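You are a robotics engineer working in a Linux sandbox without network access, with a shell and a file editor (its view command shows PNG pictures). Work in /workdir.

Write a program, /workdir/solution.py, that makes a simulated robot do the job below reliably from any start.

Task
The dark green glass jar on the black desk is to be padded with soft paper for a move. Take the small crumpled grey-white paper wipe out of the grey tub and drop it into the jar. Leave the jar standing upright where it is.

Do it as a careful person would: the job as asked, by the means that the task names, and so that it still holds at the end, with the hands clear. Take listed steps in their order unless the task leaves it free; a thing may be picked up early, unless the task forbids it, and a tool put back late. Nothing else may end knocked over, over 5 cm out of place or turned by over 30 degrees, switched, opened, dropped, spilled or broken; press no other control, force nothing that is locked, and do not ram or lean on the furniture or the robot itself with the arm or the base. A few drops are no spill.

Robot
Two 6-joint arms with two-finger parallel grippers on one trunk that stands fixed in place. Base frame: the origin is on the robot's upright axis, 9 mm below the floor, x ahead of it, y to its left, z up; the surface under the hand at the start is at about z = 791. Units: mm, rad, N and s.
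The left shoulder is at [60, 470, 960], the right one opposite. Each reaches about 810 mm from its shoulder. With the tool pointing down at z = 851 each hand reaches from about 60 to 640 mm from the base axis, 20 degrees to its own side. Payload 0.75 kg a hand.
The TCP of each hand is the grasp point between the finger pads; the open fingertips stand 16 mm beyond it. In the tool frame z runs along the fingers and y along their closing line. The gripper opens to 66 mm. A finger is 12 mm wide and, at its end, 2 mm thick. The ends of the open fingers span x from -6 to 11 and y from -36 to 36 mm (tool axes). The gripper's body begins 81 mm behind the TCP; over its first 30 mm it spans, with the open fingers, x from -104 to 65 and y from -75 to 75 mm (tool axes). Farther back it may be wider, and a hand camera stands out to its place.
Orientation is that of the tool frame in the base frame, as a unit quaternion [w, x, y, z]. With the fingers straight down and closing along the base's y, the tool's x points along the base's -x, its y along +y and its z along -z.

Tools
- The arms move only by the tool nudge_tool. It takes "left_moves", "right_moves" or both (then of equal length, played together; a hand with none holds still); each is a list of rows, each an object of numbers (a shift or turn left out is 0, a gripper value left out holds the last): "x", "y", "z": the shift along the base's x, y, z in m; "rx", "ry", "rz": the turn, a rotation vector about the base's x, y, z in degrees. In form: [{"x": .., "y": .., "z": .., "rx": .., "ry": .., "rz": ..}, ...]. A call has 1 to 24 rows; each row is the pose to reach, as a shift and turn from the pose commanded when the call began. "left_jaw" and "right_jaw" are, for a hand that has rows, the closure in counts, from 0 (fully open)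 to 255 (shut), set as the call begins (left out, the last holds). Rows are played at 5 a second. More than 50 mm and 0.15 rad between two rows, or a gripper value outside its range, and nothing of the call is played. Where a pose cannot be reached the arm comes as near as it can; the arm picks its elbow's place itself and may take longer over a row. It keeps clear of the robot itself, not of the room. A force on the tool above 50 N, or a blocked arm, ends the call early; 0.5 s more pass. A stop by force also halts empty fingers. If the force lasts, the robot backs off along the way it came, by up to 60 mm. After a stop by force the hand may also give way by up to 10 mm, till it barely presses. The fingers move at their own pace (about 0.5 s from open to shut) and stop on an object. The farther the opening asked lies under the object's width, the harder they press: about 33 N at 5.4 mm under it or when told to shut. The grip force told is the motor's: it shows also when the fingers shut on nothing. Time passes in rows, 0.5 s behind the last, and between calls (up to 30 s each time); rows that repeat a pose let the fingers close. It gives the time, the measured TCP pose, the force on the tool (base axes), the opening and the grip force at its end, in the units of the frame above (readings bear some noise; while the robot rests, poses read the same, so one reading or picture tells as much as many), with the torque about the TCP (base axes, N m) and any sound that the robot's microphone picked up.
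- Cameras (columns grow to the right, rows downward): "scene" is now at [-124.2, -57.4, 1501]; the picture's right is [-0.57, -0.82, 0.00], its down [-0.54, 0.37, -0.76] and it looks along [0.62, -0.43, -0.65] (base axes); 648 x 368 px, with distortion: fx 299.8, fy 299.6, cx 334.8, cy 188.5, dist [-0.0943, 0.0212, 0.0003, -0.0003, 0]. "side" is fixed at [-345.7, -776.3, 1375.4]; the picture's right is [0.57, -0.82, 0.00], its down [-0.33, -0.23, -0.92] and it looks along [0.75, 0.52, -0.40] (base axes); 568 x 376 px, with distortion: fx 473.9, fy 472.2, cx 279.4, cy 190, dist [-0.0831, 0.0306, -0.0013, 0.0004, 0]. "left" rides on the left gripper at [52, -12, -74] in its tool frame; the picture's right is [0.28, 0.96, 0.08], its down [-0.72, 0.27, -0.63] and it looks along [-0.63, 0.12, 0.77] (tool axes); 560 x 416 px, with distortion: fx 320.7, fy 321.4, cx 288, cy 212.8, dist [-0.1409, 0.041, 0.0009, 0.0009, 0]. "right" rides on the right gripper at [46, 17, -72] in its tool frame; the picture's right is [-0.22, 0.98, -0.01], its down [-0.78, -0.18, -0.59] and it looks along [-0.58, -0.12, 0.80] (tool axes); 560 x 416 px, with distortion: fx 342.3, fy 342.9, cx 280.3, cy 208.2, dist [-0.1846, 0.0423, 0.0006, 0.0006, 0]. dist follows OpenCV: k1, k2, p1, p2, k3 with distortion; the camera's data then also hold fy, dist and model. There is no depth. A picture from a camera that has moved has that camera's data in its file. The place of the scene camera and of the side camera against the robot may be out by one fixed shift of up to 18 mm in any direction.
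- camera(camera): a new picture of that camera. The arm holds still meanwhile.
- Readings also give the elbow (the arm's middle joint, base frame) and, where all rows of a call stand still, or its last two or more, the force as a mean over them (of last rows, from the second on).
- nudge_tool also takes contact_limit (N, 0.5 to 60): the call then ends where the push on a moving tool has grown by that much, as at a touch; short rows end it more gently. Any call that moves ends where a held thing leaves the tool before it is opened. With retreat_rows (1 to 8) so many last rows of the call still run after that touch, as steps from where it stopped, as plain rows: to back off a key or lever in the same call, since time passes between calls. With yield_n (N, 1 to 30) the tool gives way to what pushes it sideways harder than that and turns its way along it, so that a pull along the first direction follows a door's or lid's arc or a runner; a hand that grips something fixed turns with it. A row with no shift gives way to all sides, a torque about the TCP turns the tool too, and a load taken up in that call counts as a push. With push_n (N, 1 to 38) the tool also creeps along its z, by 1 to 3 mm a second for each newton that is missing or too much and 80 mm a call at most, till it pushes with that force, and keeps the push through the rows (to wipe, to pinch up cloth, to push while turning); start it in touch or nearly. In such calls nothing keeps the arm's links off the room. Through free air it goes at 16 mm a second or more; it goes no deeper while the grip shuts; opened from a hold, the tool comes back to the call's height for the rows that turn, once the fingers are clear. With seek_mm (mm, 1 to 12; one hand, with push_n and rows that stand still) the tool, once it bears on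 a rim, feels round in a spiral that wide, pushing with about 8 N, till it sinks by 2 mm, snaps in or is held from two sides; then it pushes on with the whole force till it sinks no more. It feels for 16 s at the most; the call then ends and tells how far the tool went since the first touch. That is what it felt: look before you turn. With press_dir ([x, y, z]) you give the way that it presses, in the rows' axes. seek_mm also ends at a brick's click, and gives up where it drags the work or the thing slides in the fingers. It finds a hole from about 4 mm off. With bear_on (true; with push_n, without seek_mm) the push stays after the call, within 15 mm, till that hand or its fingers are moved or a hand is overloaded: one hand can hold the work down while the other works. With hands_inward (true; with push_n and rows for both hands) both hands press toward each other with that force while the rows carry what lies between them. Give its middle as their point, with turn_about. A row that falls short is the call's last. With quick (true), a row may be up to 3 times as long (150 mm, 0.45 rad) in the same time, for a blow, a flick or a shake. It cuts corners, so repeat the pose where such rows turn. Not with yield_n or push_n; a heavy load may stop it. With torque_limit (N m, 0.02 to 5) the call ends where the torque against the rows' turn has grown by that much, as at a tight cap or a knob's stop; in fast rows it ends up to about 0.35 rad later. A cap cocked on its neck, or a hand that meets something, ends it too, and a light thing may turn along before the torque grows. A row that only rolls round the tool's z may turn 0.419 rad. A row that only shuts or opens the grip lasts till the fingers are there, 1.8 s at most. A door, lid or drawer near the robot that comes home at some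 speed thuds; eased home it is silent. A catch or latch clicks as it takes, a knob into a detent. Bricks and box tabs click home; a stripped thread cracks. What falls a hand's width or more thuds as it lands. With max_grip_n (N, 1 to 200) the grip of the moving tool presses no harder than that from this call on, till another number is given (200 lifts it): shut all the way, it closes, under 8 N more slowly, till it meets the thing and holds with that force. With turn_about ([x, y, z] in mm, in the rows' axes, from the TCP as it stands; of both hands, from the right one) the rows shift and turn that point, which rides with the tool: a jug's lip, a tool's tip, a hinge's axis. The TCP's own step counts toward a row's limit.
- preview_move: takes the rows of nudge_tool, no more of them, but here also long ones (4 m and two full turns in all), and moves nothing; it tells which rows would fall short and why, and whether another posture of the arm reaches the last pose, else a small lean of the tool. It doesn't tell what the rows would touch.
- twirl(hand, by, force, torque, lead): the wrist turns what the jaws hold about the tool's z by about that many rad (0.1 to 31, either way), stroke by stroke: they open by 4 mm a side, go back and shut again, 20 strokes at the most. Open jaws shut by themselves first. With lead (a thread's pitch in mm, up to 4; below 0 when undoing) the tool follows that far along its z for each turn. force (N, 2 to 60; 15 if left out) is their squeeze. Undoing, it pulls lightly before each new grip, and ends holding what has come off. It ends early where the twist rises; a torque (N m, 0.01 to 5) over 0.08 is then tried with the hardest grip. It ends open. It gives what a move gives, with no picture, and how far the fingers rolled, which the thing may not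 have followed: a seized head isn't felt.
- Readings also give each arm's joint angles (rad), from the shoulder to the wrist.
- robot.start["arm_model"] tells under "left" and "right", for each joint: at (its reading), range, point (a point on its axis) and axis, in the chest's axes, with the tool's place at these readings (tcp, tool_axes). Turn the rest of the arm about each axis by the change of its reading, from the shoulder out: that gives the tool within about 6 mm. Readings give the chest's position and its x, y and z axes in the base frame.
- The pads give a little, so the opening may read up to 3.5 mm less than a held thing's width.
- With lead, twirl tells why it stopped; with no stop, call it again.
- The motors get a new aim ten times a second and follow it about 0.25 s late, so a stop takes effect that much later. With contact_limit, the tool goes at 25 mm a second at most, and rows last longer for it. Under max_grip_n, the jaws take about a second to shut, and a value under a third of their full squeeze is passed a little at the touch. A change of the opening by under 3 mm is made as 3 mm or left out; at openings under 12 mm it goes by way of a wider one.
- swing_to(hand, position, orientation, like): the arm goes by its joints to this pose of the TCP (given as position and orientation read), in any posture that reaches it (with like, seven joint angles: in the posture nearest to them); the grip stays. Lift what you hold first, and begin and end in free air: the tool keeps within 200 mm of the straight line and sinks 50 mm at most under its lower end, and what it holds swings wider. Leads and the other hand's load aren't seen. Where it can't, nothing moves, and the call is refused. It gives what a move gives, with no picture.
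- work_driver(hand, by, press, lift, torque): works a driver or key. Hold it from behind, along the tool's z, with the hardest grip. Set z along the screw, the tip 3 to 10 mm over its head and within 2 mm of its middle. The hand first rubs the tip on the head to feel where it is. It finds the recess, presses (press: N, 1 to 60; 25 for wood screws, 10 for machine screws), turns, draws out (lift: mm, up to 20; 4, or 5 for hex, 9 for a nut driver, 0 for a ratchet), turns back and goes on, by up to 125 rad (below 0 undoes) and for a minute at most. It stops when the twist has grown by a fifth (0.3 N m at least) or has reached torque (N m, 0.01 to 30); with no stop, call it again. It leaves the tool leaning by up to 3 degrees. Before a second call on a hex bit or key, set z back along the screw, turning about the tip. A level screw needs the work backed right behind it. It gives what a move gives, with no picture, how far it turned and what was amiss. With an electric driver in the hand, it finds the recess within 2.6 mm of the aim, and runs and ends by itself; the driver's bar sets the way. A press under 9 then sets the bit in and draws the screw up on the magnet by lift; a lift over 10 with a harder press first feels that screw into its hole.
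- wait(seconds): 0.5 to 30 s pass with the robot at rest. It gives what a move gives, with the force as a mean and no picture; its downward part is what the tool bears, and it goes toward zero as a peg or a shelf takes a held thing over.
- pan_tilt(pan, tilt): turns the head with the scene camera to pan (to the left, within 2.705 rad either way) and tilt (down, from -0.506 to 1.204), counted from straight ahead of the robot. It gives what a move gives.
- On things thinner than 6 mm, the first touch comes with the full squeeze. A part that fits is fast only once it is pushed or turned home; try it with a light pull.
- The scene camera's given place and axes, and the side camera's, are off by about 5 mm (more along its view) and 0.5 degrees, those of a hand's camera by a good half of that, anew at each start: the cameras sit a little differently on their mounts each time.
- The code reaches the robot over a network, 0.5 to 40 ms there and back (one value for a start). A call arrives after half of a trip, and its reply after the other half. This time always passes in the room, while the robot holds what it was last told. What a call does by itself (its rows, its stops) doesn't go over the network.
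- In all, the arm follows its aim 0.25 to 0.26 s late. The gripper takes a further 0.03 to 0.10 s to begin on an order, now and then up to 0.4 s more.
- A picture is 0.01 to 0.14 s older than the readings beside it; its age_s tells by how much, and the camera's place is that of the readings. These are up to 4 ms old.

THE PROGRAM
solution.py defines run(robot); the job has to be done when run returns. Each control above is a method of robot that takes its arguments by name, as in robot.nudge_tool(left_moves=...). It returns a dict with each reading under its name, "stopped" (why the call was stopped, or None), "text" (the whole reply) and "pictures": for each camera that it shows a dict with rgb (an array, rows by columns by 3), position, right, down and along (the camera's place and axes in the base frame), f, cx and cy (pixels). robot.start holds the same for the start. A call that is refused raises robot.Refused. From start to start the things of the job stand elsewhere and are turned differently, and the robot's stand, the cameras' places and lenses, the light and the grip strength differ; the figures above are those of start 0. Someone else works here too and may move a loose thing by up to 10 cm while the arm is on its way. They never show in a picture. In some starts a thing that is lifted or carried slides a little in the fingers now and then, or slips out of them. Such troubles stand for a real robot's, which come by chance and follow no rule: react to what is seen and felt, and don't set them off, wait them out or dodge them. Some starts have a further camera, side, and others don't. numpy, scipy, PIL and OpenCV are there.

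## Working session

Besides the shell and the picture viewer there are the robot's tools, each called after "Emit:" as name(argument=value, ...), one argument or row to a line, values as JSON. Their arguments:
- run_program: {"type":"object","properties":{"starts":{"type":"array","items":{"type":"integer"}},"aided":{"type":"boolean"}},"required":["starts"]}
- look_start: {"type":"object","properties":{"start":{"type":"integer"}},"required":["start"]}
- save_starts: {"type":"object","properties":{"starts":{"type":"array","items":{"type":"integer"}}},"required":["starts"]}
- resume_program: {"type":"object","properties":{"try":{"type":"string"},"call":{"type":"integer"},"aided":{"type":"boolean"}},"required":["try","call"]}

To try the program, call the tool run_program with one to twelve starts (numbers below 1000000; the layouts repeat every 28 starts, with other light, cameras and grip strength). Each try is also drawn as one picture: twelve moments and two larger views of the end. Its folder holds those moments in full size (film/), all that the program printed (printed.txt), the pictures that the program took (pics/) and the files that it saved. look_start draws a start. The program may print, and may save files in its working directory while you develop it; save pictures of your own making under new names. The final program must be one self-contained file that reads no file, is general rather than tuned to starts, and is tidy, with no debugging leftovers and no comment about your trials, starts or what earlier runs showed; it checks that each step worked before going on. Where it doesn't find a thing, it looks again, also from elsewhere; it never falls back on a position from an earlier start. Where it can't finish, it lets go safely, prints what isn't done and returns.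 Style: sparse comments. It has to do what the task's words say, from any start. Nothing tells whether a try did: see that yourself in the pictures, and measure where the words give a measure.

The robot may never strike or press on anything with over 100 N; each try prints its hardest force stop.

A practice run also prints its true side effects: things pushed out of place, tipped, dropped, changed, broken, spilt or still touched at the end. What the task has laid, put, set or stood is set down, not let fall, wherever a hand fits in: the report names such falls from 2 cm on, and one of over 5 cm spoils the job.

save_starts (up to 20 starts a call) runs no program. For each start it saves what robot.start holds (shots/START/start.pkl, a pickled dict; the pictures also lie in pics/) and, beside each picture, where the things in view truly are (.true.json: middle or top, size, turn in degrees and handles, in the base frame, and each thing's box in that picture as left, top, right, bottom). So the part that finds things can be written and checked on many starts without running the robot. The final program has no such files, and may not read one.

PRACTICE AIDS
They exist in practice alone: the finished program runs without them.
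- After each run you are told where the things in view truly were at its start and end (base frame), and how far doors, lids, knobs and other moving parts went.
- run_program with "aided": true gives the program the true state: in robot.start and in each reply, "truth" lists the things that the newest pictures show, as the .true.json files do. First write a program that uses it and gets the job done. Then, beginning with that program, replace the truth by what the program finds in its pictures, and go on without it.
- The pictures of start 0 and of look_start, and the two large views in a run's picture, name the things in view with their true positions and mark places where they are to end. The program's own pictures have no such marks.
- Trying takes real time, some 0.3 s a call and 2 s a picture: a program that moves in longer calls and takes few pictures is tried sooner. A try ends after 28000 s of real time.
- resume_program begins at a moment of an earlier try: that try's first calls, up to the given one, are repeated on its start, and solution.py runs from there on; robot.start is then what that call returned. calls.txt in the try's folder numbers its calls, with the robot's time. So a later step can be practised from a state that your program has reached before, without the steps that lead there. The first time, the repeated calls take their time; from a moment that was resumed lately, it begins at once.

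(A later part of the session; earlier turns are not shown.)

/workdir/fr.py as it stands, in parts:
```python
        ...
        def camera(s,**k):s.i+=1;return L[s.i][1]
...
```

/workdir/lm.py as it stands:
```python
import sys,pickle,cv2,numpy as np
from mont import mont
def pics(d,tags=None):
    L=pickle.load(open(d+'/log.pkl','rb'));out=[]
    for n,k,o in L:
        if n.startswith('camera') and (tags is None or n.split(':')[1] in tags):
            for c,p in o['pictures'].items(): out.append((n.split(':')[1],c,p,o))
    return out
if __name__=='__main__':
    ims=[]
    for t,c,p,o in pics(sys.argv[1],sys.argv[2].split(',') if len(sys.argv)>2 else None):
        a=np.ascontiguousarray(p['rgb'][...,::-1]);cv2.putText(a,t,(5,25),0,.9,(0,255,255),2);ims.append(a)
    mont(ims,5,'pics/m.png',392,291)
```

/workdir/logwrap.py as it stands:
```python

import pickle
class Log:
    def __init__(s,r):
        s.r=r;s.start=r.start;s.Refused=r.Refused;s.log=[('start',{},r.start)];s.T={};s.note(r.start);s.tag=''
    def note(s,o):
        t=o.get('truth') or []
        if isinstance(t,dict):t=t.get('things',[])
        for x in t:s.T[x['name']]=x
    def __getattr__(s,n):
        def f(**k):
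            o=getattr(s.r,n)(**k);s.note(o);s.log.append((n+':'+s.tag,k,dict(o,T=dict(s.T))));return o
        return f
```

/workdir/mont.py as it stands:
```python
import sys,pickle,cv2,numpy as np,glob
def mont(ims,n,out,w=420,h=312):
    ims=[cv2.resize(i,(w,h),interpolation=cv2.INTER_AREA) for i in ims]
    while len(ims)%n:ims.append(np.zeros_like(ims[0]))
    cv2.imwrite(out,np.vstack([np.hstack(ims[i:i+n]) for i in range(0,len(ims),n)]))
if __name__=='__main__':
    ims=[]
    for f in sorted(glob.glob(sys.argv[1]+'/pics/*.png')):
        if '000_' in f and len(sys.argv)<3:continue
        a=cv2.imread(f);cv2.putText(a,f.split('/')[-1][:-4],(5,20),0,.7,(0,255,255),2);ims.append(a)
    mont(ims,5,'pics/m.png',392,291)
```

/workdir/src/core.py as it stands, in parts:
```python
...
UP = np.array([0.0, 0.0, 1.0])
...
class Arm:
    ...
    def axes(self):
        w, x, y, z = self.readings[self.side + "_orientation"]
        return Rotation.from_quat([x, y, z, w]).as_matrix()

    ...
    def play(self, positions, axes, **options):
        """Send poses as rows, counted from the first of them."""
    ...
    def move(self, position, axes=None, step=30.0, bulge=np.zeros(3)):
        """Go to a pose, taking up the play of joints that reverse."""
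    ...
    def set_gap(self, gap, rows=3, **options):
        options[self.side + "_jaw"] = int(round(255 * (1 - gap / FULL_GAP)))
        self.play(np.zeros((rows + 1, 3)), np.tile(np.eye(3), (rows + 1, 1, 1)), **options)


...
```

Emit:
run_program(
  starts=[61,82,73,79,81],
  aided=true,
)

```text
start 61: the program ran to its end; ended at 45 s after 43 calls; force stops 0; side effects: none; picture: runs/006_start61/film.png
truly, at the start (base frame, mm): crumpled wipe middle [387.0, -130.0, 709.0]; pen jar middle [579.0, 109.0, 750.0], turned -95.0 degrees; synthesizer high b key middle [365.0, 360.0, 792.0], turned to -0.0 degrees (shut 0.0, open 4.0); grey parts tub middle [369.0, -158.0, 739.0], turned -87.0 degrees; synthesizer high a sharp key middle [405.0, 373.0, 801.0], turned to -0.0 degrees (shut 0.0, open 4.0); synthesizer high a key middle [364.0, 382.0, 792.0], turned to -0.0 degrees (shut 0.0, open 4.0); synthesizer volume knob middle [473.0, 394.0, 838.0], turned to 0.0 degrees (shut 0.0, open 270.0); synthesizer high g sharp key middle [404.0, 395.0, 801.0], turned to -0.0 degrees (shut 0.0, open 4.0); synthesizer high g key middle [362.0, 405.0, 792.0], turned to -0.0 degrees (shut 0.0, open 4.0); synthesizer tempo knob middle [523.0, 404.0, 878.0], turned to 0.0 degrees (shut 0.0, open 270.0); synthesizer high f sharp key middle [403.0, 418.0, 801.0], turned to -0.0 degrees (shut 0.0, open 4.0); set list middle [372.0, 181.0, 694.0], its own corners [[228.0, 263.0, 693.0], [253.0, 66.0, 696.0], [516.0, 98.0, 694.0], [492.0, 295.0, 694.0]], 100% lying open; synthesizer high f key middle [361.0, 427.0, 792.0], turned to -0.0 degrees (shut 0.0, open 4.0); note block middle [514.0, -353.0, 729.0], turned -84.0 degrees; green patch cable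 middle [589.0, 446.0, 1081.0]; green patch cable source plug middle [546.0, 483.0, 1039.0], turned -87.0 degrees
truly, at the end (base frame, mm): crumpled wipe middle [583.0, 114.0, 712.0]; pen jar middle [579.0, 109.0, 750.0], turned -95.0 degrees; coiled data cable middle [505.0, 21.0, 696.0]; set list middle [372.0, 181.0, 694.0], its own corners [[228.0, 263.0, 693.0], [253.0, 66.0, 696.0], [516.0, 98.0, 694.0], [492.0, 295.0, 694.0]], 100% lying open; drinking glass middle [616.0, 211.0, 759.0], turned -73.0 degrees; synthesizer high a sharp key middle [405.0, 373.0, 801.0], turned to -0.0 degrees (shut 0.0, open 4.0); synthesizer high b key middle [365.0, 360.0, 792.0], turned to -0.0 degrees (shut 0.0, open 4.0); synthesizer volume knob middle [473.0, 394.0, 838.0], turned to 0.0 degrees (shut 0.0, open 270.0); synthesizer tempo knob middle [523.0, 404.0, 878.0], turned to 0.0 degrees (shut 0.0, open 270.0); synthesizer high g sharp key middle [404.0, 395.0, 801.0], turned to -0.0 degrees (shut 0.0, open 4.0); synthesizer high a key middle [364.0, 382.0, 792.0], turned to -0.0 degrees (shut 0.0, open 4.0); grey parts tub middle [369.0, -158.0, 739.0], turned -87.0 degrees; synthesizer high f sharp key middle [403.0, 418.0, 801.0], turned to -0.0 degrees (shut 0.0, open 4.0); synthesizer high g key middle [362.0, 405.0, 792.0], turned to -0.0 degrees (shut 0.0, open 4.0); memory stick middle [523.0, -158.0, 698.0], turned -16.0 degrees; orange patch cable source plug middle [550.0, 402.0, 1039.0], turned -87.0 degrees
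truly, parts that move: synthesizer high b key turns from 0 (shut) to 4 (open) degrees: -0 at the start, -0 to -0 on the way, -0 at the end; synthesizer high a sharp key turns from 0 (shut) to 4 (open) degrees: -0 at the start, -0 to -0 on the way, -0 at the end; synthesizer high a key turns from 0 (shut) to 4 (open) degrees: -0 at the start, -0 to -0 on the way, -0 at the end; synthesizer volume knob turns from 0 (shut) to 270 (open) degrees: 0 at the start, 0 to 0 on the way, 0 at the end; synthesizer high g sharp key turns from 0 (shut) to 4 (open) degrees: -0 at the start, -0 to -0 on the way, -0 at the end; synthesizer high g key turns from 0 (shut) to 4 (open) degrees: -0 at the start, -0 to -0 on the way, -0 at the end; synthesizer tempo knob turns from 0 (shut) to 270 (open) degrees: 0 at the start, 0 to 0 on the way, 0 at the end; synthesizer high f sharp key turns from 0 (shut) to 4 (open) degrees: -0 at the start, -0 to -0 on the way, -0 at the end
at release [-1.  0. 18.] 8.6
end [  4.   5. -95.]

start 82: the program ran to its end; ended at 44 s after 44 calls; force stops 0; side effects: scrap is still touched; picture: runs/006_start82/film.png
truly, at the start (base frame, mm): crumpled wipe middle [379.0, -137.0, 784.0]; pen jar middle [640.0, 170.0, 831.0], turned 103.0 degrees; grey parts tub middle [359.0, -167.0, 815.0], turned -90.0 degrees; set list middle [373.0, 211.0, 770.0], its own corners [[220.0, 309.0, 769.0], [237.0, 92.0, 771.0], [526.0, 114.0, 769.0], [509.0, 330.0, 769.0]], 100% lying open; synthesizer high b key middle [374.0, 407.0, 876.0], turned to -0.0 degrees (shut 0.0, open 4.0); computer mouse middle [331.0, -384.0, 788.0], turned -98.0 degrees; synthesizer high a key middle [374.0, 432.0, 876.0], turned to -0.0 degrees (shut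 0.0, open 4.0); synthesizer high a sharp key middle [418.0, 419.0, 886.0], turned to -0.0 degrees (shut 0.0, open 4.0); coiled data cable middle [508.0, 28.0, 771.0]; synthesizer high g sharp key middle [418.0, 444.0, 886.0], turned to -0.0 degrees (shut 0.0, open 4.0); synthesizer high g key middle [374.0, 456.0, 876.0], turned to -0.0 degrees (shut 0.0, open 4.0); synthesizer volume knob middle [494.0, 439.0, 927.0], turned to 0.0 degrees (shut 0.0, open 270.0); note block middle [500.0, -378.0, 811.0], turned -87.0 degrees; synthesizer high f sharp key middle [418.0, 469.0, 886.0], turned to -0.0 degrees (shut 0.0, open 4.0)
truly, at the end (base frame, mm): crumpled wipe middle [523.0, 142.0, 973.0]; pen jar middle [640.0, 170.0, 831.0], turned 103.0 degrees; drinking glass middle [674.0, 263.0, 837.0], turned -85.0 degrees; coiled data cable middle [508.0, 28.0, 771.0]; set list middle [373.0, 211.0, 770.0], its own corners [[220.0, 309.0, 769.0], [237.0, 92.0, 771.0], [526.0, 114.0, 769.0], [509.0, 330.0, 769.0]], 100% lying open; synthesizer volume knob middle [494.0, 439.0, 927.0], turned to 0.0 degrees (shut 0.0, open 270.0); synthesizer tempo knob middle [549.0, 447.0, 971.0], turned to 0.0 degrees (shut 0.0, open 270.0); synthesizer high a sharp key middle [418.0, 419.0, 886.0], turned to -0.0 degrees (shut 0.0, open 4.0); modular synth power switch middle [640.0, 385.0, 1144.0], turned to -0.0 degrees (shut 0.0, open 50.0); synthesizer high b key middle [374.0, 407.0, 876.0], turned to -0.0 degrees (shut 0.0, open 4.0); synthesizer high g sharp key middle [418.0, 444.0, 886.0], turned to -0.0 degrees (shut 0.0, open 4.0); orange patch cable source plug middle [579.0, 444.0, 1147.0], turned -90.0 degrees; synthesizer high a key middle [374.0, 432.0, 876.0],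 turned to -0.0 degrees (shut 0.0, open 4.0); modular synth pan knob middle [724.0, 371.0, 1139.0], turned to 135.0 degrees (shut 0.0, open 270.0); synthesizer spread knob middle [549.0, 496.0, 971.0], turned to 270.0 degrees (shut 0.0, open 270.0); synthesizer high f sharp key middle [418.0, 469.0, 886.0], turned to -0.0 degrees (shut 0.0, open 4.0)
truly, parts that move: synthesizer high b key turns from 0 (shut) to 4 (open) degrees: -0 at the start, -0 to -0 on the way, -0 at the end; synthesizer high a key turns from 0 (shut) to 4 (open) degrees: -0 at the start, -0 to -0 on the way, -0 at the end; synthesizer high a sharp key turns from 0 (shut) to 4 (open) degrees: -0 at the start, -0 to -0 on the way, -0 at the end; synthesizer high g sharp key turns from 0 (shut) to 4 (open) degrees: -0 at the start, -0 to -0 on the way, -0 at the end; synthesizer high g key turns from 0 (shut) to 4 (open) degrees: -0 at the start, -0 to -0 on the way, -0 at the end; synthesizer volume knob turns from 0 (shut) to 270 (open) degrees: 0 at the start, 0 to 0 on the way, 0 at the end; synthesizer high f sharp key turns from 0 (shut) to 4 (open) degrees: -0 at the start, -0 to -0 on the way, -0 at the end; synthesizer high f key turns from 0 (shut) to 4 (open) degrees: -0 at the start, -0 to -0 on the way, -0 at the end
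at release [ 5. -2. 29.] 2.6
end [-117.  -28.   79.]

start 73: the program ran to its end; ended at 46 s after 49 calls; force stops 0; side effects: none; picture: runs/006_start73/film.png
truly, at the start (base frame, mm): crumpled wipe middle [435.0, 340.0, 701.0]; pen jar middle [450.0, 759.0, 744.0], turned 79.0 degrees; coiled data cable middle [415.0, 528.0, 690.0]; set list middle [214.0, 562.0, 689.0], its own corners [[55.0, 529.0, 688.0], [201.0, 400.0, 690.0], [373.0, 594.0, 689.0], [228.0, 723.0, 689.0]], 100% lying open; grey parts tub middle [441.0, 311.0, 727.0], turned -46.0 degrees; synthesizer high b key middle [93.0, 688.0, 784.0], turned to -0.0 degrees (shut 0.0, open 4.0); orange patch cable source plug middle [201.0, 840.0, 1026.0], turned -46.0 degrees; synthesizer high a sharp key middle [114.0, 724.0, 793.0], turned to -0.0 degrees (shut 0.0, open 4.0); synthesizer volume knob middle [151.0, 783.0, 829.0], turned to 0.0 degrees (shut 0.0, open 270.0); synthesizer high a key middle [78.0, 704.0, 784.0], turned to -0.0 degrees (shut 0.0, open 4.0); drinking glass middle [350.0, 762.0, 749.0], turned -42.0 degrees; synthesizer tempo knob middle [181.0, 823.0, 869.0], turned to 0.0 degrees (shut 0.0, open 270.0); synthesizer high g sharp key middle [98.0, 740.0, 793.0], turned to -0.0 degrees (shut 0.0, open 4.0); modular synth pan knob middle [340.0, 883.0, 1019.0], turned to 135.0 degrees (shut 0.0, open 270.0); synthesizer high g key middle [62.0, 720.0, 784.0], turned to -0.0 degrees (shut 0.0, open 4.0); synthesizer high f sharp key middle [83.0, 755.0, 793.0], turned to -0.0 degrees (shut 0.0, open 4.0)
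truly, at the end (base frame, mm): crumpled wipe middle [452.0, 752.0, 711.0]; pen jar middle [450.0, 759.0, 744.0], turned 79.0 degrees; drinking glass middle [350.0, 762.0, 749.0], turned -42.0 degrees; modular synth pan knob middle [340.0, 883.0, 1019.0], turned to 135.0 degrees (shut 0.0, open 270.0); coiled data cable middle [415.0, 528.0, 690.0]; orange patch cable source plug middle [201.0, 840.0, 1026.0], turned -46.0 degrees; synthesizer high a sharp key middle [114.0, 724.0, 793.0], turned to -0.0 degrees (shut 0.0, open 4.0); synthesizer spread knob middle [150.0, 854.0, 869.0], turned to 270.0 degrees (shut 0.0, open 270.0); set list middle [214.0, 562.0, 689.0], its own corners [[55.0, 529.0, 688.0], [201.0, 400.0, 690.0], [373.0, 594.0, 689.0], [228.0, 723.0, 689.0]], 100% lying open; modular synth volume knob middle [342.0, 921.0, 1019.0], turned to 0.0 degrees (shut 0.0, open 270.0); green patch cable free plug middle [258.0, 897.0, 1026.0], turned -46.0 degrees; synthesizer high g sharp key middle [98.0, 740.0, 793.0], turned to -0.0 degrees (shut 0.0, open 4.0); synthesizer high b key middle [93.0, 688.0, 784.0], turned to -0.0 degrees (shut 0.0, open 4.0); modular synth step two knob middle [294.0, 930.0, 1019.0], turned to 135.0 degrees (shut 0.0, open 270.0); synthesizer release knob middle [110.0, 824.0, 829.0], turned to 0.0 degrees (shut 0.0, open 270.0); synthesizer high a key middle [78.0, 704.0, 784.0], turned to -0.0 degrees (shut 0.0, open 4.0)
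truly, parts that move: synthesizer high b key turns from 0 (shut) to 4 (open) degrees: -0 at the start, -0 to -0 on the way, -0 at the end; synthesizer high a sharp key turns from 0 (shut) to 4 (open) degrees: -0 at the start, -0 to -0 on the way, -0 at the end; synthesizer volume knob turns from 0 (shut) to 270 (open) degrees: 0 at the start, 0 to 0 on the way, 0 at the end; synthesizer high a key turns from 0 (shut) to 4 (open) degrees: -0 at the start, -0 to -0 on the way, -0 at the end; synthesizer tempo knob turns from 0 (shut) to 270 (open) degrees: 0 at the start, 0 to 0 on the way, 0 at the end; synthesizer high g sharp key turns from 0 (shut) to 4 (open) degrees: -0 at the start, -0 to -0 on the way, -0 at the end; modular synth pan knob turns from 0 (shut) to 270 (open) degrees: 135 at the start, 135 to 135 on the way, 135 at the end; synthesizer high g key turns from 0 (shut) to 4 (open) degrees: -0 at the start, -0 to -0 on the way, -0 at the end
at release [ 2. -1. 20.] 6.5
end [  2.  -7. -89.]

start 79: the program ran to its end; ended at 47 s after 48 calls; force stops 0; side effects: none; picture: runs/006_start79/film.png
truly, at the start (base frame, mm): crumpled wipe middle [108.0, -947.0, 791.0]; pen jar middle [580.0, -894.0, 840.0], turned -31.0 degrees; bedside lamp middle [522.0, 722.0, 954.0], turned -40.0 degrees
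truly, at the end (base frame, mm): crumpled wipe middle [587.0, -886.0, 797.0]; pen jar middle [580.0, -894.0, 840.0], turned -31.0 degrees; drinking glass middle [542.0, -800.0, 841.0], turned -125.0 degrees; synthesizer tempo knob middle [629.0, -601.0, 983.0], turned to 0.0 degrees (shut 0.0, open 270.0); synthesizer volume knob middle [580.0, -571.0, 938.0], turned to 0.0 degrees (shut 0.0, open 270.0); modular synth pan knob middle [716.0, -775.0, 1155.0], turned to 135.0 degrees (shut 0.0, open 270.0); coiled data cable middle [345.0, -901.0, 779.0]; orange patch cable source plug middle [650.0, -622.0, 1163.0], turned -130.0 degrees; synthesizer high a sharp key middle [508.0, -536.0, 896.0], turned to -0.0 degrees (shut 0.0, open 4.0); synthesizer spread knob middle [661.0, -562.0, 983.0], turned to 270.0 degrees (shut 0.0, open 270.0); modular synth volume knob middle [759.0, -773.0, 1155.0], turned to 0.0 degrees (shut 0.0, open 270.0); green patch cable free plug middle [722.0, -680.0, 1163.0], turned -130.0 degrees; set list middle [335.0, -669.0, 777.0], its own corners [[280.0, -492.0, 776.0], [149.0, -672.0, 779.0], [390.0, -846.0, 777.0], [521.0, -666.0, 777.0]], 100% lying open; synthesizer high g sharp key middle [524.0, -517.0, 896.0], turned to -0.0 degrees (shut 0.0, open 4.0); synthesizer high b key middle [465.0, -516.0, 886.0], turned to -0.0 degrees (shut 0.0, open 4.0); modular synth step two knob middle [764.0, -718.0, 1155.0], turned to 135.0 degrees (shut 0.0, open 270.0)
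truly, parts that move: synthesizer high b key turns from 0 (shut) to 4 (open) degrees: -0 at the start, -0 to -0 on the way, -0 at the end; synthesizer high a key turns from 0 (shut) to 4 (open) degrees: -0 at the start, -0 to -0 on the way, -0 at the end; synthesizer high g key turns from 0 (shut) to 4 (open) degrees: -0 at the start, -0 to -0 on the way, -0 at the end; synthesizer high a sharp key turns from 0 (shut) to 4 (open) degrees: -0 at the start, -0 to -0 on the way, -0 at the end; synthesizer high f key turns from 0 (shut) to 4 (open) degrees: -0 at the start, -0 to -0 on the way, -0 at the end; synthesizer high g sharp key turns from 0 (shut) to 4 (open) degrees: -0 at the start, -0 to -0 on the way, -0 at the end; synthesizer high e key turns from 0 (shut) to 4 (open) degrees: -0 at the start, -0 to -0 on the way, -0 at the end; synthesizer high f sharp key turns from 0 (shut) to 4 (open) degrees: -0 at the start, -0 to -0 on the way, -0 at the end
at release [ 1.  1. 19.] 9.1
end [   7.    8. -107.]

start 81: the program ran to its end; ended at 44 s after 43 calls; force stops 0; side effects: none; picture: runs/006_start81/film.png
truly, at the start (base frame, mm): crumpled wipe middle [381.0, -142.0, 719.0]; pen jar middle [606.0, 3.0, 763.0], turned -180.0 degrees; set list middle [416.0, 180.0, 706.0], its own corners [[286.0, 286.0, 706.0], [277.0, 85.0, 708.0], [545.0, 73.0, 706.0], [554.0, 274.0, 706.0]], 100% lying open; synthesizer high b key middle [438.0, 359.0, 805.0], turned to -0.0 degrees (shut 0.0, open 4.0); synthesizer high a sharp key middle [481.0, 366.0, 814.0], turned to -0.0 degrees (shut 0.0, open 4.0); grey parts tub middle [361.0, -166.0, 746.0], turned -97.0 degrees; synthesizer high a key middle [441.0, 382.0, 805.0], turned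 to -0.0 degrees (shut 0.0, open 4.0); synthesizer high g sharp key middle [483.0, 388.0, 814.0], turned to -0.0 degrees (shut 0.0, open 4.0); synthesizer volume knob middle [552.0, 375.0, 852.0], turned to 0.0 degrees (shut 0.0, open 270.0); modular synth power switch middle [680.0, 310.0, 1052.0], turned to -0.0 degrees (shut 0.0, open 50.0); synthesizer high g key middle [444.0, 404.0, 805.0], turned to -0.0 degrees (shut 0.0, open 4.0); computer mouse middle [372.0, -377.0, 724.0], turned -131.0 degrees; synthesizer tempo knob middle [603.0, 377.0, 892.0], turned to 0.0 degrees (shut 0.0, open 270.0); coiled data cable middle [519.0, -4.0, 708.0]; synthesizer high f sharp key middle [486.0, 411.0, 814.0], turned to -0.0 degrees (shut 0.0, open 4.0); synthesizer high f key middle [446.0, 427.0, 805.0], turned to -0.0 degrees (shut 0.0, open 4.0)
truly, at the end (base frame, mm): crumpled wipe middle [595.0, 7.0, 728.0]; pen jar middle [606.0, 3.0, 763.0], turned 180.0 degrees; coiled data cable middle [519.0, -4.0, 708.0]; drinking glass middle [666.0, 156.0, 766.0], turned -122.0 degrees; set list middle [416.0, 180.0, 706.0], its own corners [[286.0, 286.0, 706.0], [277.0, 85.0, 708.0], [545.0, 73.0, 706.0], [554.0, 274.0, 706.0]], 100% lying open; grey parts tub middle [361.0, -166.0, 746.0], turned -97.0 degrees; synthesizer high a sharp key middle [481.0, 366.0, 814.0], turned to -0.0 degrees (shut 0.0, open 4.0); synthesizer high b key middle [438.0, 359.0, 805.0], turned to -0.0 degrees (shut 0.0, open 4.0); synthesizer volume knob middle [552.0, 375.0, 852.0], turned to 0.0 degrees (shut 0.0, open 270.0); synthesizer tempo knob middle [603.0, 377.0, 892.0], turned to 0.0 degrees (shut 0.0, open 270.0); modular synth power switch middle [680.0, 310.0, 1052.0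], turned to -0.0 degrees (shut 0.0, open 50.0); synthesizer high a key middle [441.0, 382.0, 805.0], turned to -0.0 degrees (shut 0.0, open 4.0); synthesizer high g sharp key middle [483.0, 388.0, 814.0], turned to -0.0 degrees (shut 0.0, open 4.0); synthesizer high g key middle [444.0, 404.0, 805.0], turned to -0.0 degrees (shut 0.0, open 4.0); synthesizer high f sharp key middle [486.0, 411.0, 814.0], turned to -0.0 degrees (shut 0.0, open 4.0); modular synth pan knob middle [756.0, 288.0, 1048.0], turned to 135.0 degrees (shut 0.0, open 270.0)
truly, parts that move: synthesizer high b key turns from 0 (shut) to 4 (open) degrees: -0 at the start, -0 to -0 on the way, -0 at the end; synthesizer high a sharp key turns from 0 (shut) to 4 (open) degrees: -0 at the start, -0 to -0 on the way, -0 at the end; synthesizer high a key turns from 0 (shut) to 4 (open) degrees: -0 at the start, -0 to -0 on the way, -0 at the end; synthesizer high g sharp key turns from 0 (shut) to 4 (open) degrees: -0 at the start, -0 to -0 on the way, -0 at the end; synthesizer volume knob turns from 0 (shut) to 270 (open) degrees: 0 at the start, 0 to 0 on the way, 0 at the end; modular synth power switch turns from 0 (shut) to 50 (open) degrees: -0 at the start, -0 to -0 on the way, -0 at the end; synthesizer high g key turns from 0 (shut) to 4 (open) degrees: -0 at the start, -0 to -0 on the way, -0 at the end; synthesizer tempo knob turns from 0 (shut) to 270 (open) degrees: 0 at the start, 0 to 0 on the way, 0 at the end
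at release [ 1. -1. 20.] 6.6
end [-11.   4. -93.]
```

```bash
cd /workdir && cat > lm2.py <<'E'
from lm import *
ims=[]
for d in sys.argv[3:]:
  for t,c,p,o in pics(d,sys.argv[1].split(',')):
    if c=='scene' and t[0]!='s':continue
    a=np.ascontiguousarray((255*(p['rgb'][...,::-1]/255.)**.75).astype(np.uint8));cv2.putText(a,d.split('start')[1]+' '+t,(5,25),0,.9,(0,255,255),2);ims.append(a)
n=int(sys.argv[2]);w=1960//n;mont(ims,n,'pics/m.png',w,int(w*.74))
E
python3 lm2.py w3,j0,j1,j3,d0,d1 6 runs/006*; grep -A1 -E "^(h0|j0|j3|d0)" runs/006_start82/out.txt
```

```text
h0 left [ 380. -136.  785.] [640. 170. 894.] in hand [ 6.5  2.5 14. ] 2.6
  mv [ 368.8 -117.6  868.6] err [-2.3  0.9 -7.2] F 27 [1.09, 0.87, 0.0, 0.95, 0.0, 0.77, -0.0] [] False 24.9
--
j0 left [534. 168. 974.] [640. 170. 894.] in hand [12.4 -1.3 15.1] 2.6
  mv [586.7 176.4 960. ] err [ 6.4 -1.6  0.7] F 20 [0.5, 0.55, 0.0, 1.21, 0.03, 0.82, 2.86] [] False 34.3
--
j3 left [645. 168. 923.] [640. 170. 894.] in hand [11.5 -3.5 14.2] 2.6
d0 left [631. 147. 919.] [640. 170. 894.] in hand [13.6 22.5 16.8] 65.9
  mv [621.7 176.4 955. ] err [-4.7  0.8 -5.9] F 9 [0.47, 0.66, 0.0, 1.04, 0.05, 0.92, 2.83] [] False 42.8
```

View /workdir/pics/m.png

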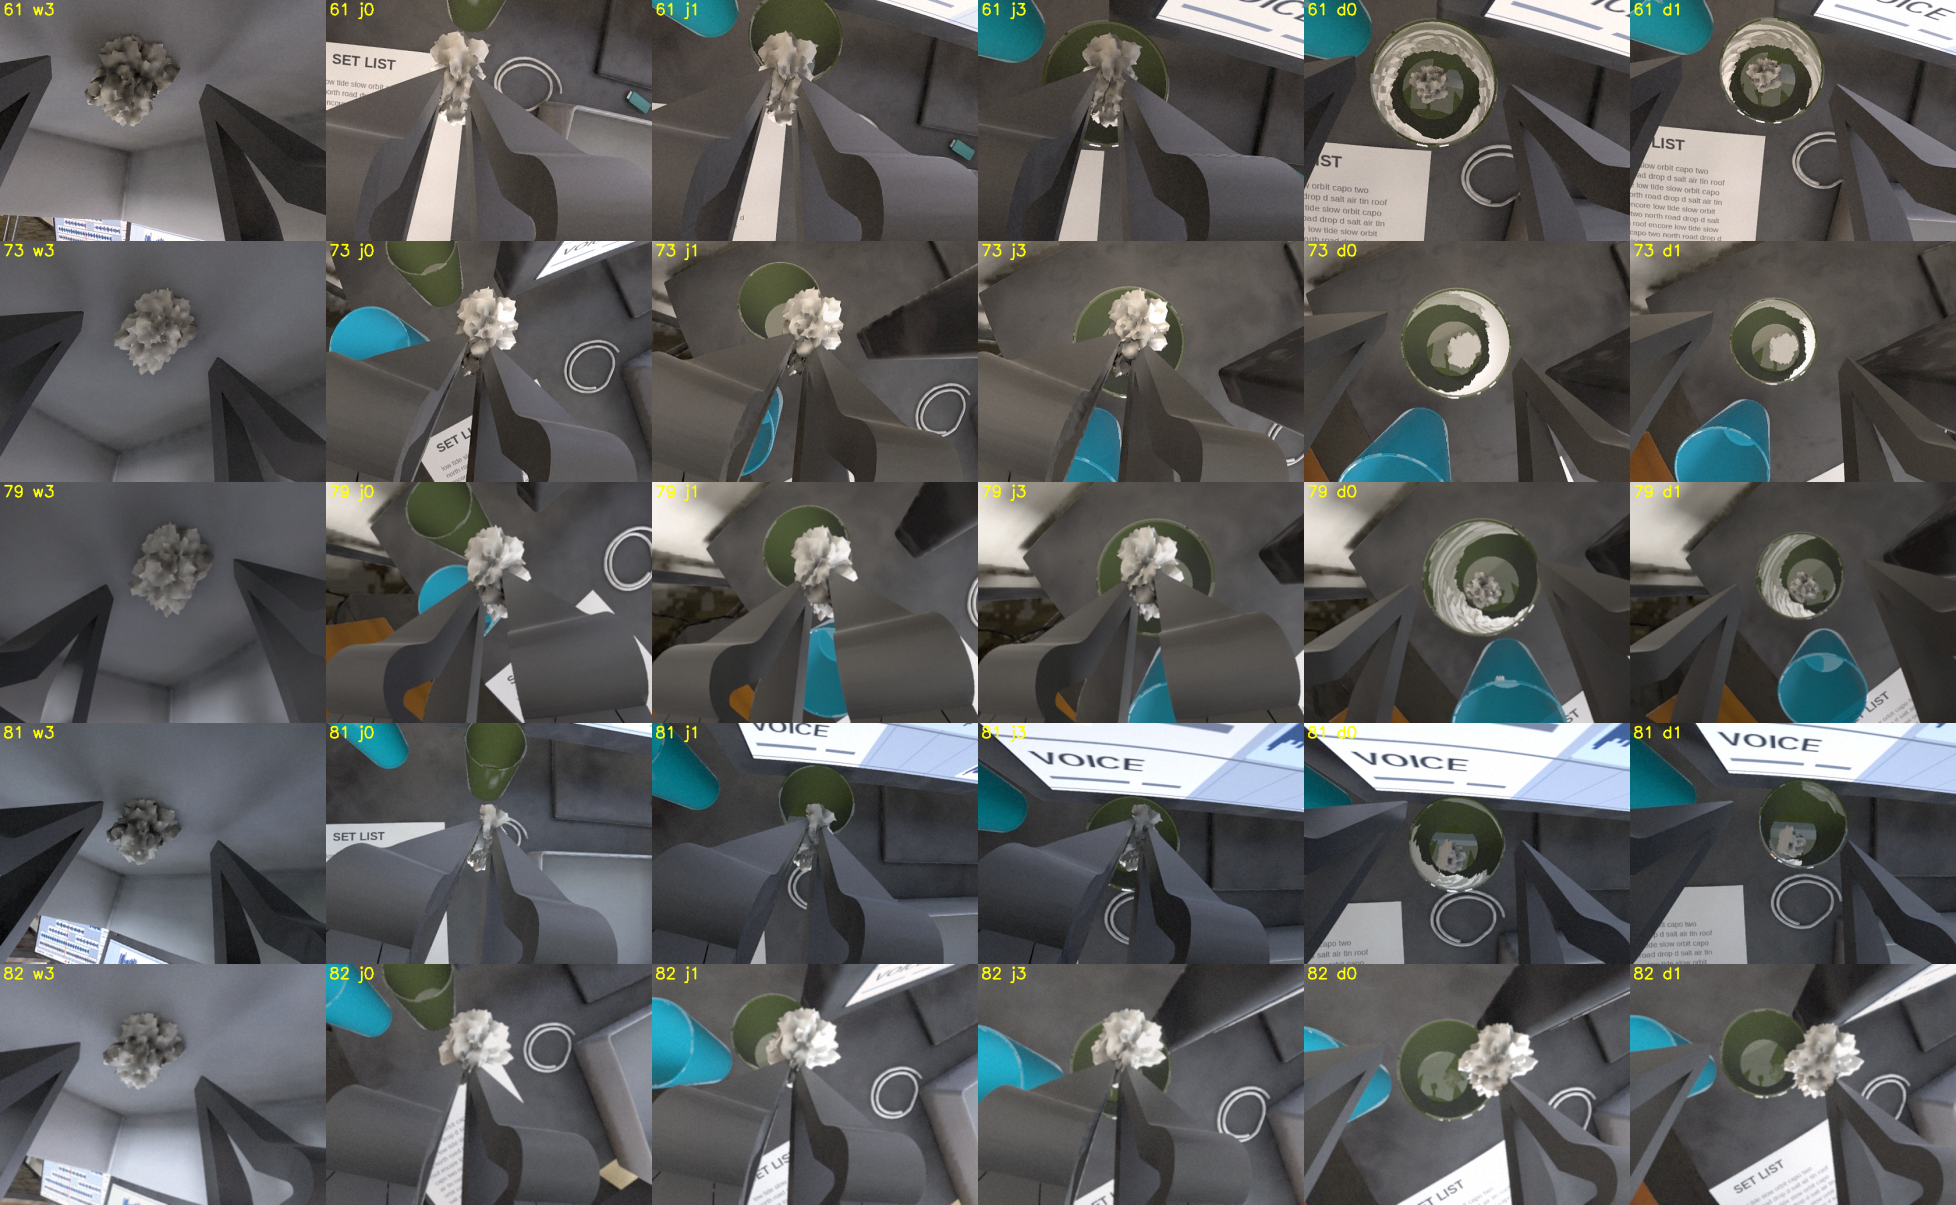

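```bash
cd /workdir && tail -9 runs/006_start82/calls.txt; python3 - <<'E'
import pickle
for s in (0,23):
  L=pickle.load(open(f'runs/005_start{s}/log.pkl','rb'))
  print([(k.get('right_jaw'),k.get('max_grip_n'),o['right_opening'],o['right_grip_force']) for n,k,o in L if k.get('right_jaw',0)>150])
E
cat src/core.py logwrap.py > solution.py; python3 - <<'E' >> solution.py
import pickle
L=pickle.load(open('/workdir/runs/006_start82/log.pkl','rb'));s=dict(L[0][2]);s['pictures']={c:{k:v for k,v in p.items() if k!='rgb'} for c,p in s['pictures'].items()};s.pop('truth',None)
print('S0=pickle.loads(%r)'%pickle.dumps(s))
E
cat >> solution.py <<'E'
def run(robot):
    np.set_printoptions(suppress=True,precision=1)
    b=Log(robot);b.start=S0;rd=dict(S0);a=Arm(b,'left',rd);rd.update(b.wait(seconds=.5))
    def rep(t):
        b.tag='d0';b.camera(camera='left');W=np.array(b.T['crumpled wipe']['centre']);print(t,W-[640,170,894],(W-a.position)@a.axes,a.gap,'heard' in rd['text']);return W[2]<870
    rep('0')
    for g in (24,44):
        a.set_gap(g)
        if rep(g):return
    a.move(a.position-14*a.axes[:,1],step=6)
    if rep('mv'):return
    for amp in (8,8,16,16,30,30,45):
        a.play(np.outer([0,1,0,1,0,1,0,0],amp*UP),np.tile(np.eye(3),(8,1,1)))
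        if rep(amp):return
E
```

```text
36 39.3 s nudge_tool
37 40.2 s nudge_tool
38 40.2 s camera
39 41.7 s nudge_tool
40 41.7 s camera
41 42.8 s nudge_tool
42 42.8 s camera
43 44.3 s nudge_tool
44 44.3 s camera
[(255, 200, 4.9, 21.4), (255, 15, 5.8, 17.2), (209, 200, 11.0, 6.1), (255, 6, 11.6, 3.9), (255, 200, 4.1, 32.8), (255, 15, 6.4, 16.7), (209, 200, 11.6, 4.0), (255, 6, 11.6, 4.7), (255, 200, 4.6, 32.9), (255, 15, 6.4, 17.1), (209, 200, 11.9, 5.0), (255, 6, 12.8, 3.5), (255, 200, 7.5, 10.7), (255, 15, 6.1, 21.2), (209, 200, 12.5, 2.2), (255, 6, 13.9, 3.8)]
[(255, 200, 2.3, 33.0), (255, 15, 5.2, 17.1), (209, 200, 12.2, 3.0), (255, 6, 11.0, 3.8), (255, 200, 4.6, 9.4), (255, 15, 4.9, 16.4), (209, 200, 11.9, 4.1), (255, 6, 10.1, 4.3), (255, 200, 3.8, 32.8), (255, 15, 4.6, 15.6), (209, 200, 12.8, 2.7), (255, 6, 11.6, 4.9), (255, 200, 3.5, 33.0), (255, 15, 4.9, 16.4), (209, 200, 12.5, 3.7), (255, 6, 11.0, 5.3)]
```

Emit:
resume_program(
  try="runs/006_start82",
  call=38,
  aided=true,
)

```text
start 82: the program ran to its end; ended at 58 s after 22 calls; force stops 0; side effects: scrap is still touched; picture: runs/007_start82/film.png
truly, at the start (base frame, mm): crumpled wipe middle [379.0, -137.0, 784.0]; pen jar middle [640.0, 170.0, 831.0], turned 103.0 degrees; grey parts tub middle [359.0, -167.0, 815.0], turned -90.0 degrees; set list middle [373.0, 211.0, 770.0], its own corners [[220.0, 309.0, 769.0], [237.0, 92.0, 771.0], [526.0, 114.0, 769.0], [509.0, 330.0, 769.0]], 100% lying open; synthesizer high b key middle [374.0, 407.0, 876.0], turned to -0.0 degrees (shut 0.0, open 4.0); computer mouse middle [331.0, -384.0, 788.0], turned -98.0 degrees; synthesizer high a key middle [374.0, 432.0, 876.0], turned to -0.0 degrees (shut 0.0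, open 4.0); synthesizer high a sharp key middle [418.0, 419.0, 886.0], turned to -0.0 degrees (shut 0.0, open 4.0); coiled data cable middle [508.0, 28.0, 771.0]; synthesizer high g sharp key middle [418.0, 444.0, 886.0], turned to -0.0 degrees (shut 0.0, open 4.0); synthesizer high g key middle [374.0, 456.0, 876.0], turned to -0.0 degrees (shut 0.0, open 4.0); synthesizer volume knob middle [494.0, 439.0, 927.0], turned to 0.0 degrees (shut 0.0, open 270.0); note block middle [500.0, -378.0, 811.0], turned -87.0 degrees; synthesizer high f sharp key middle [418.0, 469.0, 886.0], turned to -0.0 degrees (shut 0.0, open 4.0)
truly, at the end (base frame, mm): crumpled wipe middle [653.0, 165.0, 919.0]; pen jar middle [640.0, 170.0, 831.0], turned 103.0 degrees; drinking glass middle [674.0, 263.0, 837.0], turned -85.0 degrees; coiled data cable middle [508.0, 28.0, 771.0]; synthesizer tempo knob middle [549.0, 447.0, 971.0], turned to 0.0 degrees (shut 0.0, open 270.0); modular synth pan knob middle [724.0, 371.0, 1139.0], turned to 135.0 degrees (shut 0.0, open 270.0); modular synth power switch middle [640.0, 385.0, 1144.0], turned to -0.0 degrees (shut 0.0, open 50.0); synthesizer volume knob middle [494.0, 439.0, 927.0], turned to 0.0 degrees (shut 0.0, open 270.0); modular synth volume knob middle [755.0, 401.0, 1139.0], turned to 0.0 degrees (shut 0.0, open 270.0); set list middle [373.0, 211.0, 770.0], its own corners [[220.0, 309.0, 769.0], [237.0, 92.0, 771.0], [526.0, 114.0, 769.0], [509.0, 330.0, 769.0]], 100% lying open; synthesizer high a sharp key middle [418.0, 419.0, 886.0], turned to -0.0 degrees (shut 0.0, open 4.0); computer mouse middle [331.0, -384.0, 788.0], turned -98.0 degrees; green patch cable free plug middle [669.0, 447.0, 1147.0], turned -90.0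 degrees; modular synth step two knob middle [724.0, 445.0, 1139.0], turned to 135.0 degrees (shut 0.0, open 270.0); orange patch cable source plug middle [579.0, 444.0, 1147.0], turned -90.0 degrees; synthesizer high g sharp key middle [418.0, 444.0, 886.0], turned to -0.0 degrees (shut 0.0, open 4.0)
truly, parts that move: synthesizer high b key turns from 0 (shut) to 4 (open) degrees: -0 at the start, -0 to -0 on the way, -0 at the end; synthesizer high a key turns from 0 (shut) to 4 (open) degrees: -0 at the start, -0 to -0 on the way, -0 at the end; synthesizer high a sharp key turns from 0 (shut) to 4 (open) degrees: -0 at the start, -0 to -0 on the way, -0 at the end; synthesizer high g sharp key turns from 0 (shut) to 4 (open) degrees: -0 at the start, -0 to -0 on the way, -0 at the end; synthesizer high g key turns from 0 (shut) to 4 (open) degrees: -0 at the start, -0 to -0 on the way, -0 at the end; synthesizer volume knob turns from 0 (shut) to 270 (open) degrees: 0 at the start, 0 to 0 on the way, 0 at the end; synthesizer high f sharp key turns from 0 (shut) to 4 (open) degrees: -0 at the start, -0 to -0 on the way, -0 at the end; synthesizer high f key turns from 0 (shut) to 4 (open) degrees: -0 at the start, -0 to -0 on the way, -0 at the end
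0 [ 5. -2. 29.] [11.4 -3.3 14.2] 2.6 False
24 [ 4. -8. 26.] [12.3  1.9 17.4] 24.3 False
44 [ -3. -15.  25.] [12.4 12.1 17. ] 44.5 False
mv [11. -4. 20.] [12.7 11.9 17.1] 44.5 False
8 [12. -4. 22.] [13.1 12.  17.1] 44.5 False
8 [12. -3. 20.] [12.8 11.1 17.4] 44.5 False
16 [11. -4. 20.] [13.  12.4 17.6] 44.5 False
16 [12. -4. 20.] [12.9 12.9 17.5] 44.5 False
30 [11. -6. 20.] [12.3 13.1 18.2] 44.5 False
30 [11. -6. 21.] [12.9 13.1 17.8] 44.5 False
45 [13. -5. 25.] [12.6 12.1 17.5] 44.5 False
```

```bash
cd /workdir && python3 - <<'E'
from lm import *
P=[p for p in pics('runs/006_start82',['w3','h0','h1','j0','j3']) if p[1]!='scene']+pics('runs/007_start82')[1:4]
ims=[np.ascontiguousarray((255*(p['rgb'][40:280,130:430,::-1]/255.)**.7).astype(np.uint8)) for t,c,p,o in P]
mont(ims,4,'pics/m.png',450,360)
s=open('solution.py').read()
a=s.index("    for g in (24,44):")
s=s[:a]+'''    a.set_gap(44);a.move(a.position-8*a.axes[:,1]+5*UP,step=6)
    if rep('mv'):return
    I=lambda n:np.tile(np.eye(3),(n,1,1))
    for g in (24,14):
        a.set_gap(g,2,max_grip_n=200);a.set_gap(44,2)
        if rep(('g',g)):return
    for ax,amp in ((2,.14),(1,.14),(0,.1)):
        a.play(np.zeros((9,3)),Rotation.from_rotvec(np.outer([0,.5,-.5,.5,-.5,.5,-.5,0,0],amp*a.axes[:,ax])).as_matrix())
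        if rep(('rot',ax)):return
    for ax,amp in ((1,10),(0,15),(2,-20),(2,-45)):
        a.play(np.outer([0,1,0,1,0,1,0,0],amp*a.axes[:,ax]),I(8),quick=True)
        if rep(('sh',ax,amp)):return
'''
open('solution.py','w').write(s)
E
```

```text
Traceback (most recent call last):
  File "<stdin>", line 2, in <module>
  File "/workdir/lm.py", line 4, in pics
    L=pickle.load(open(d+'/log.pkl','rb'));out=[]
                  ~~~~^^^^^^^^^^^^^^^^^^^
FileNotFoundError: [Errno 2] No such file or directory: 'runs/007_start82/log.pkl'
```

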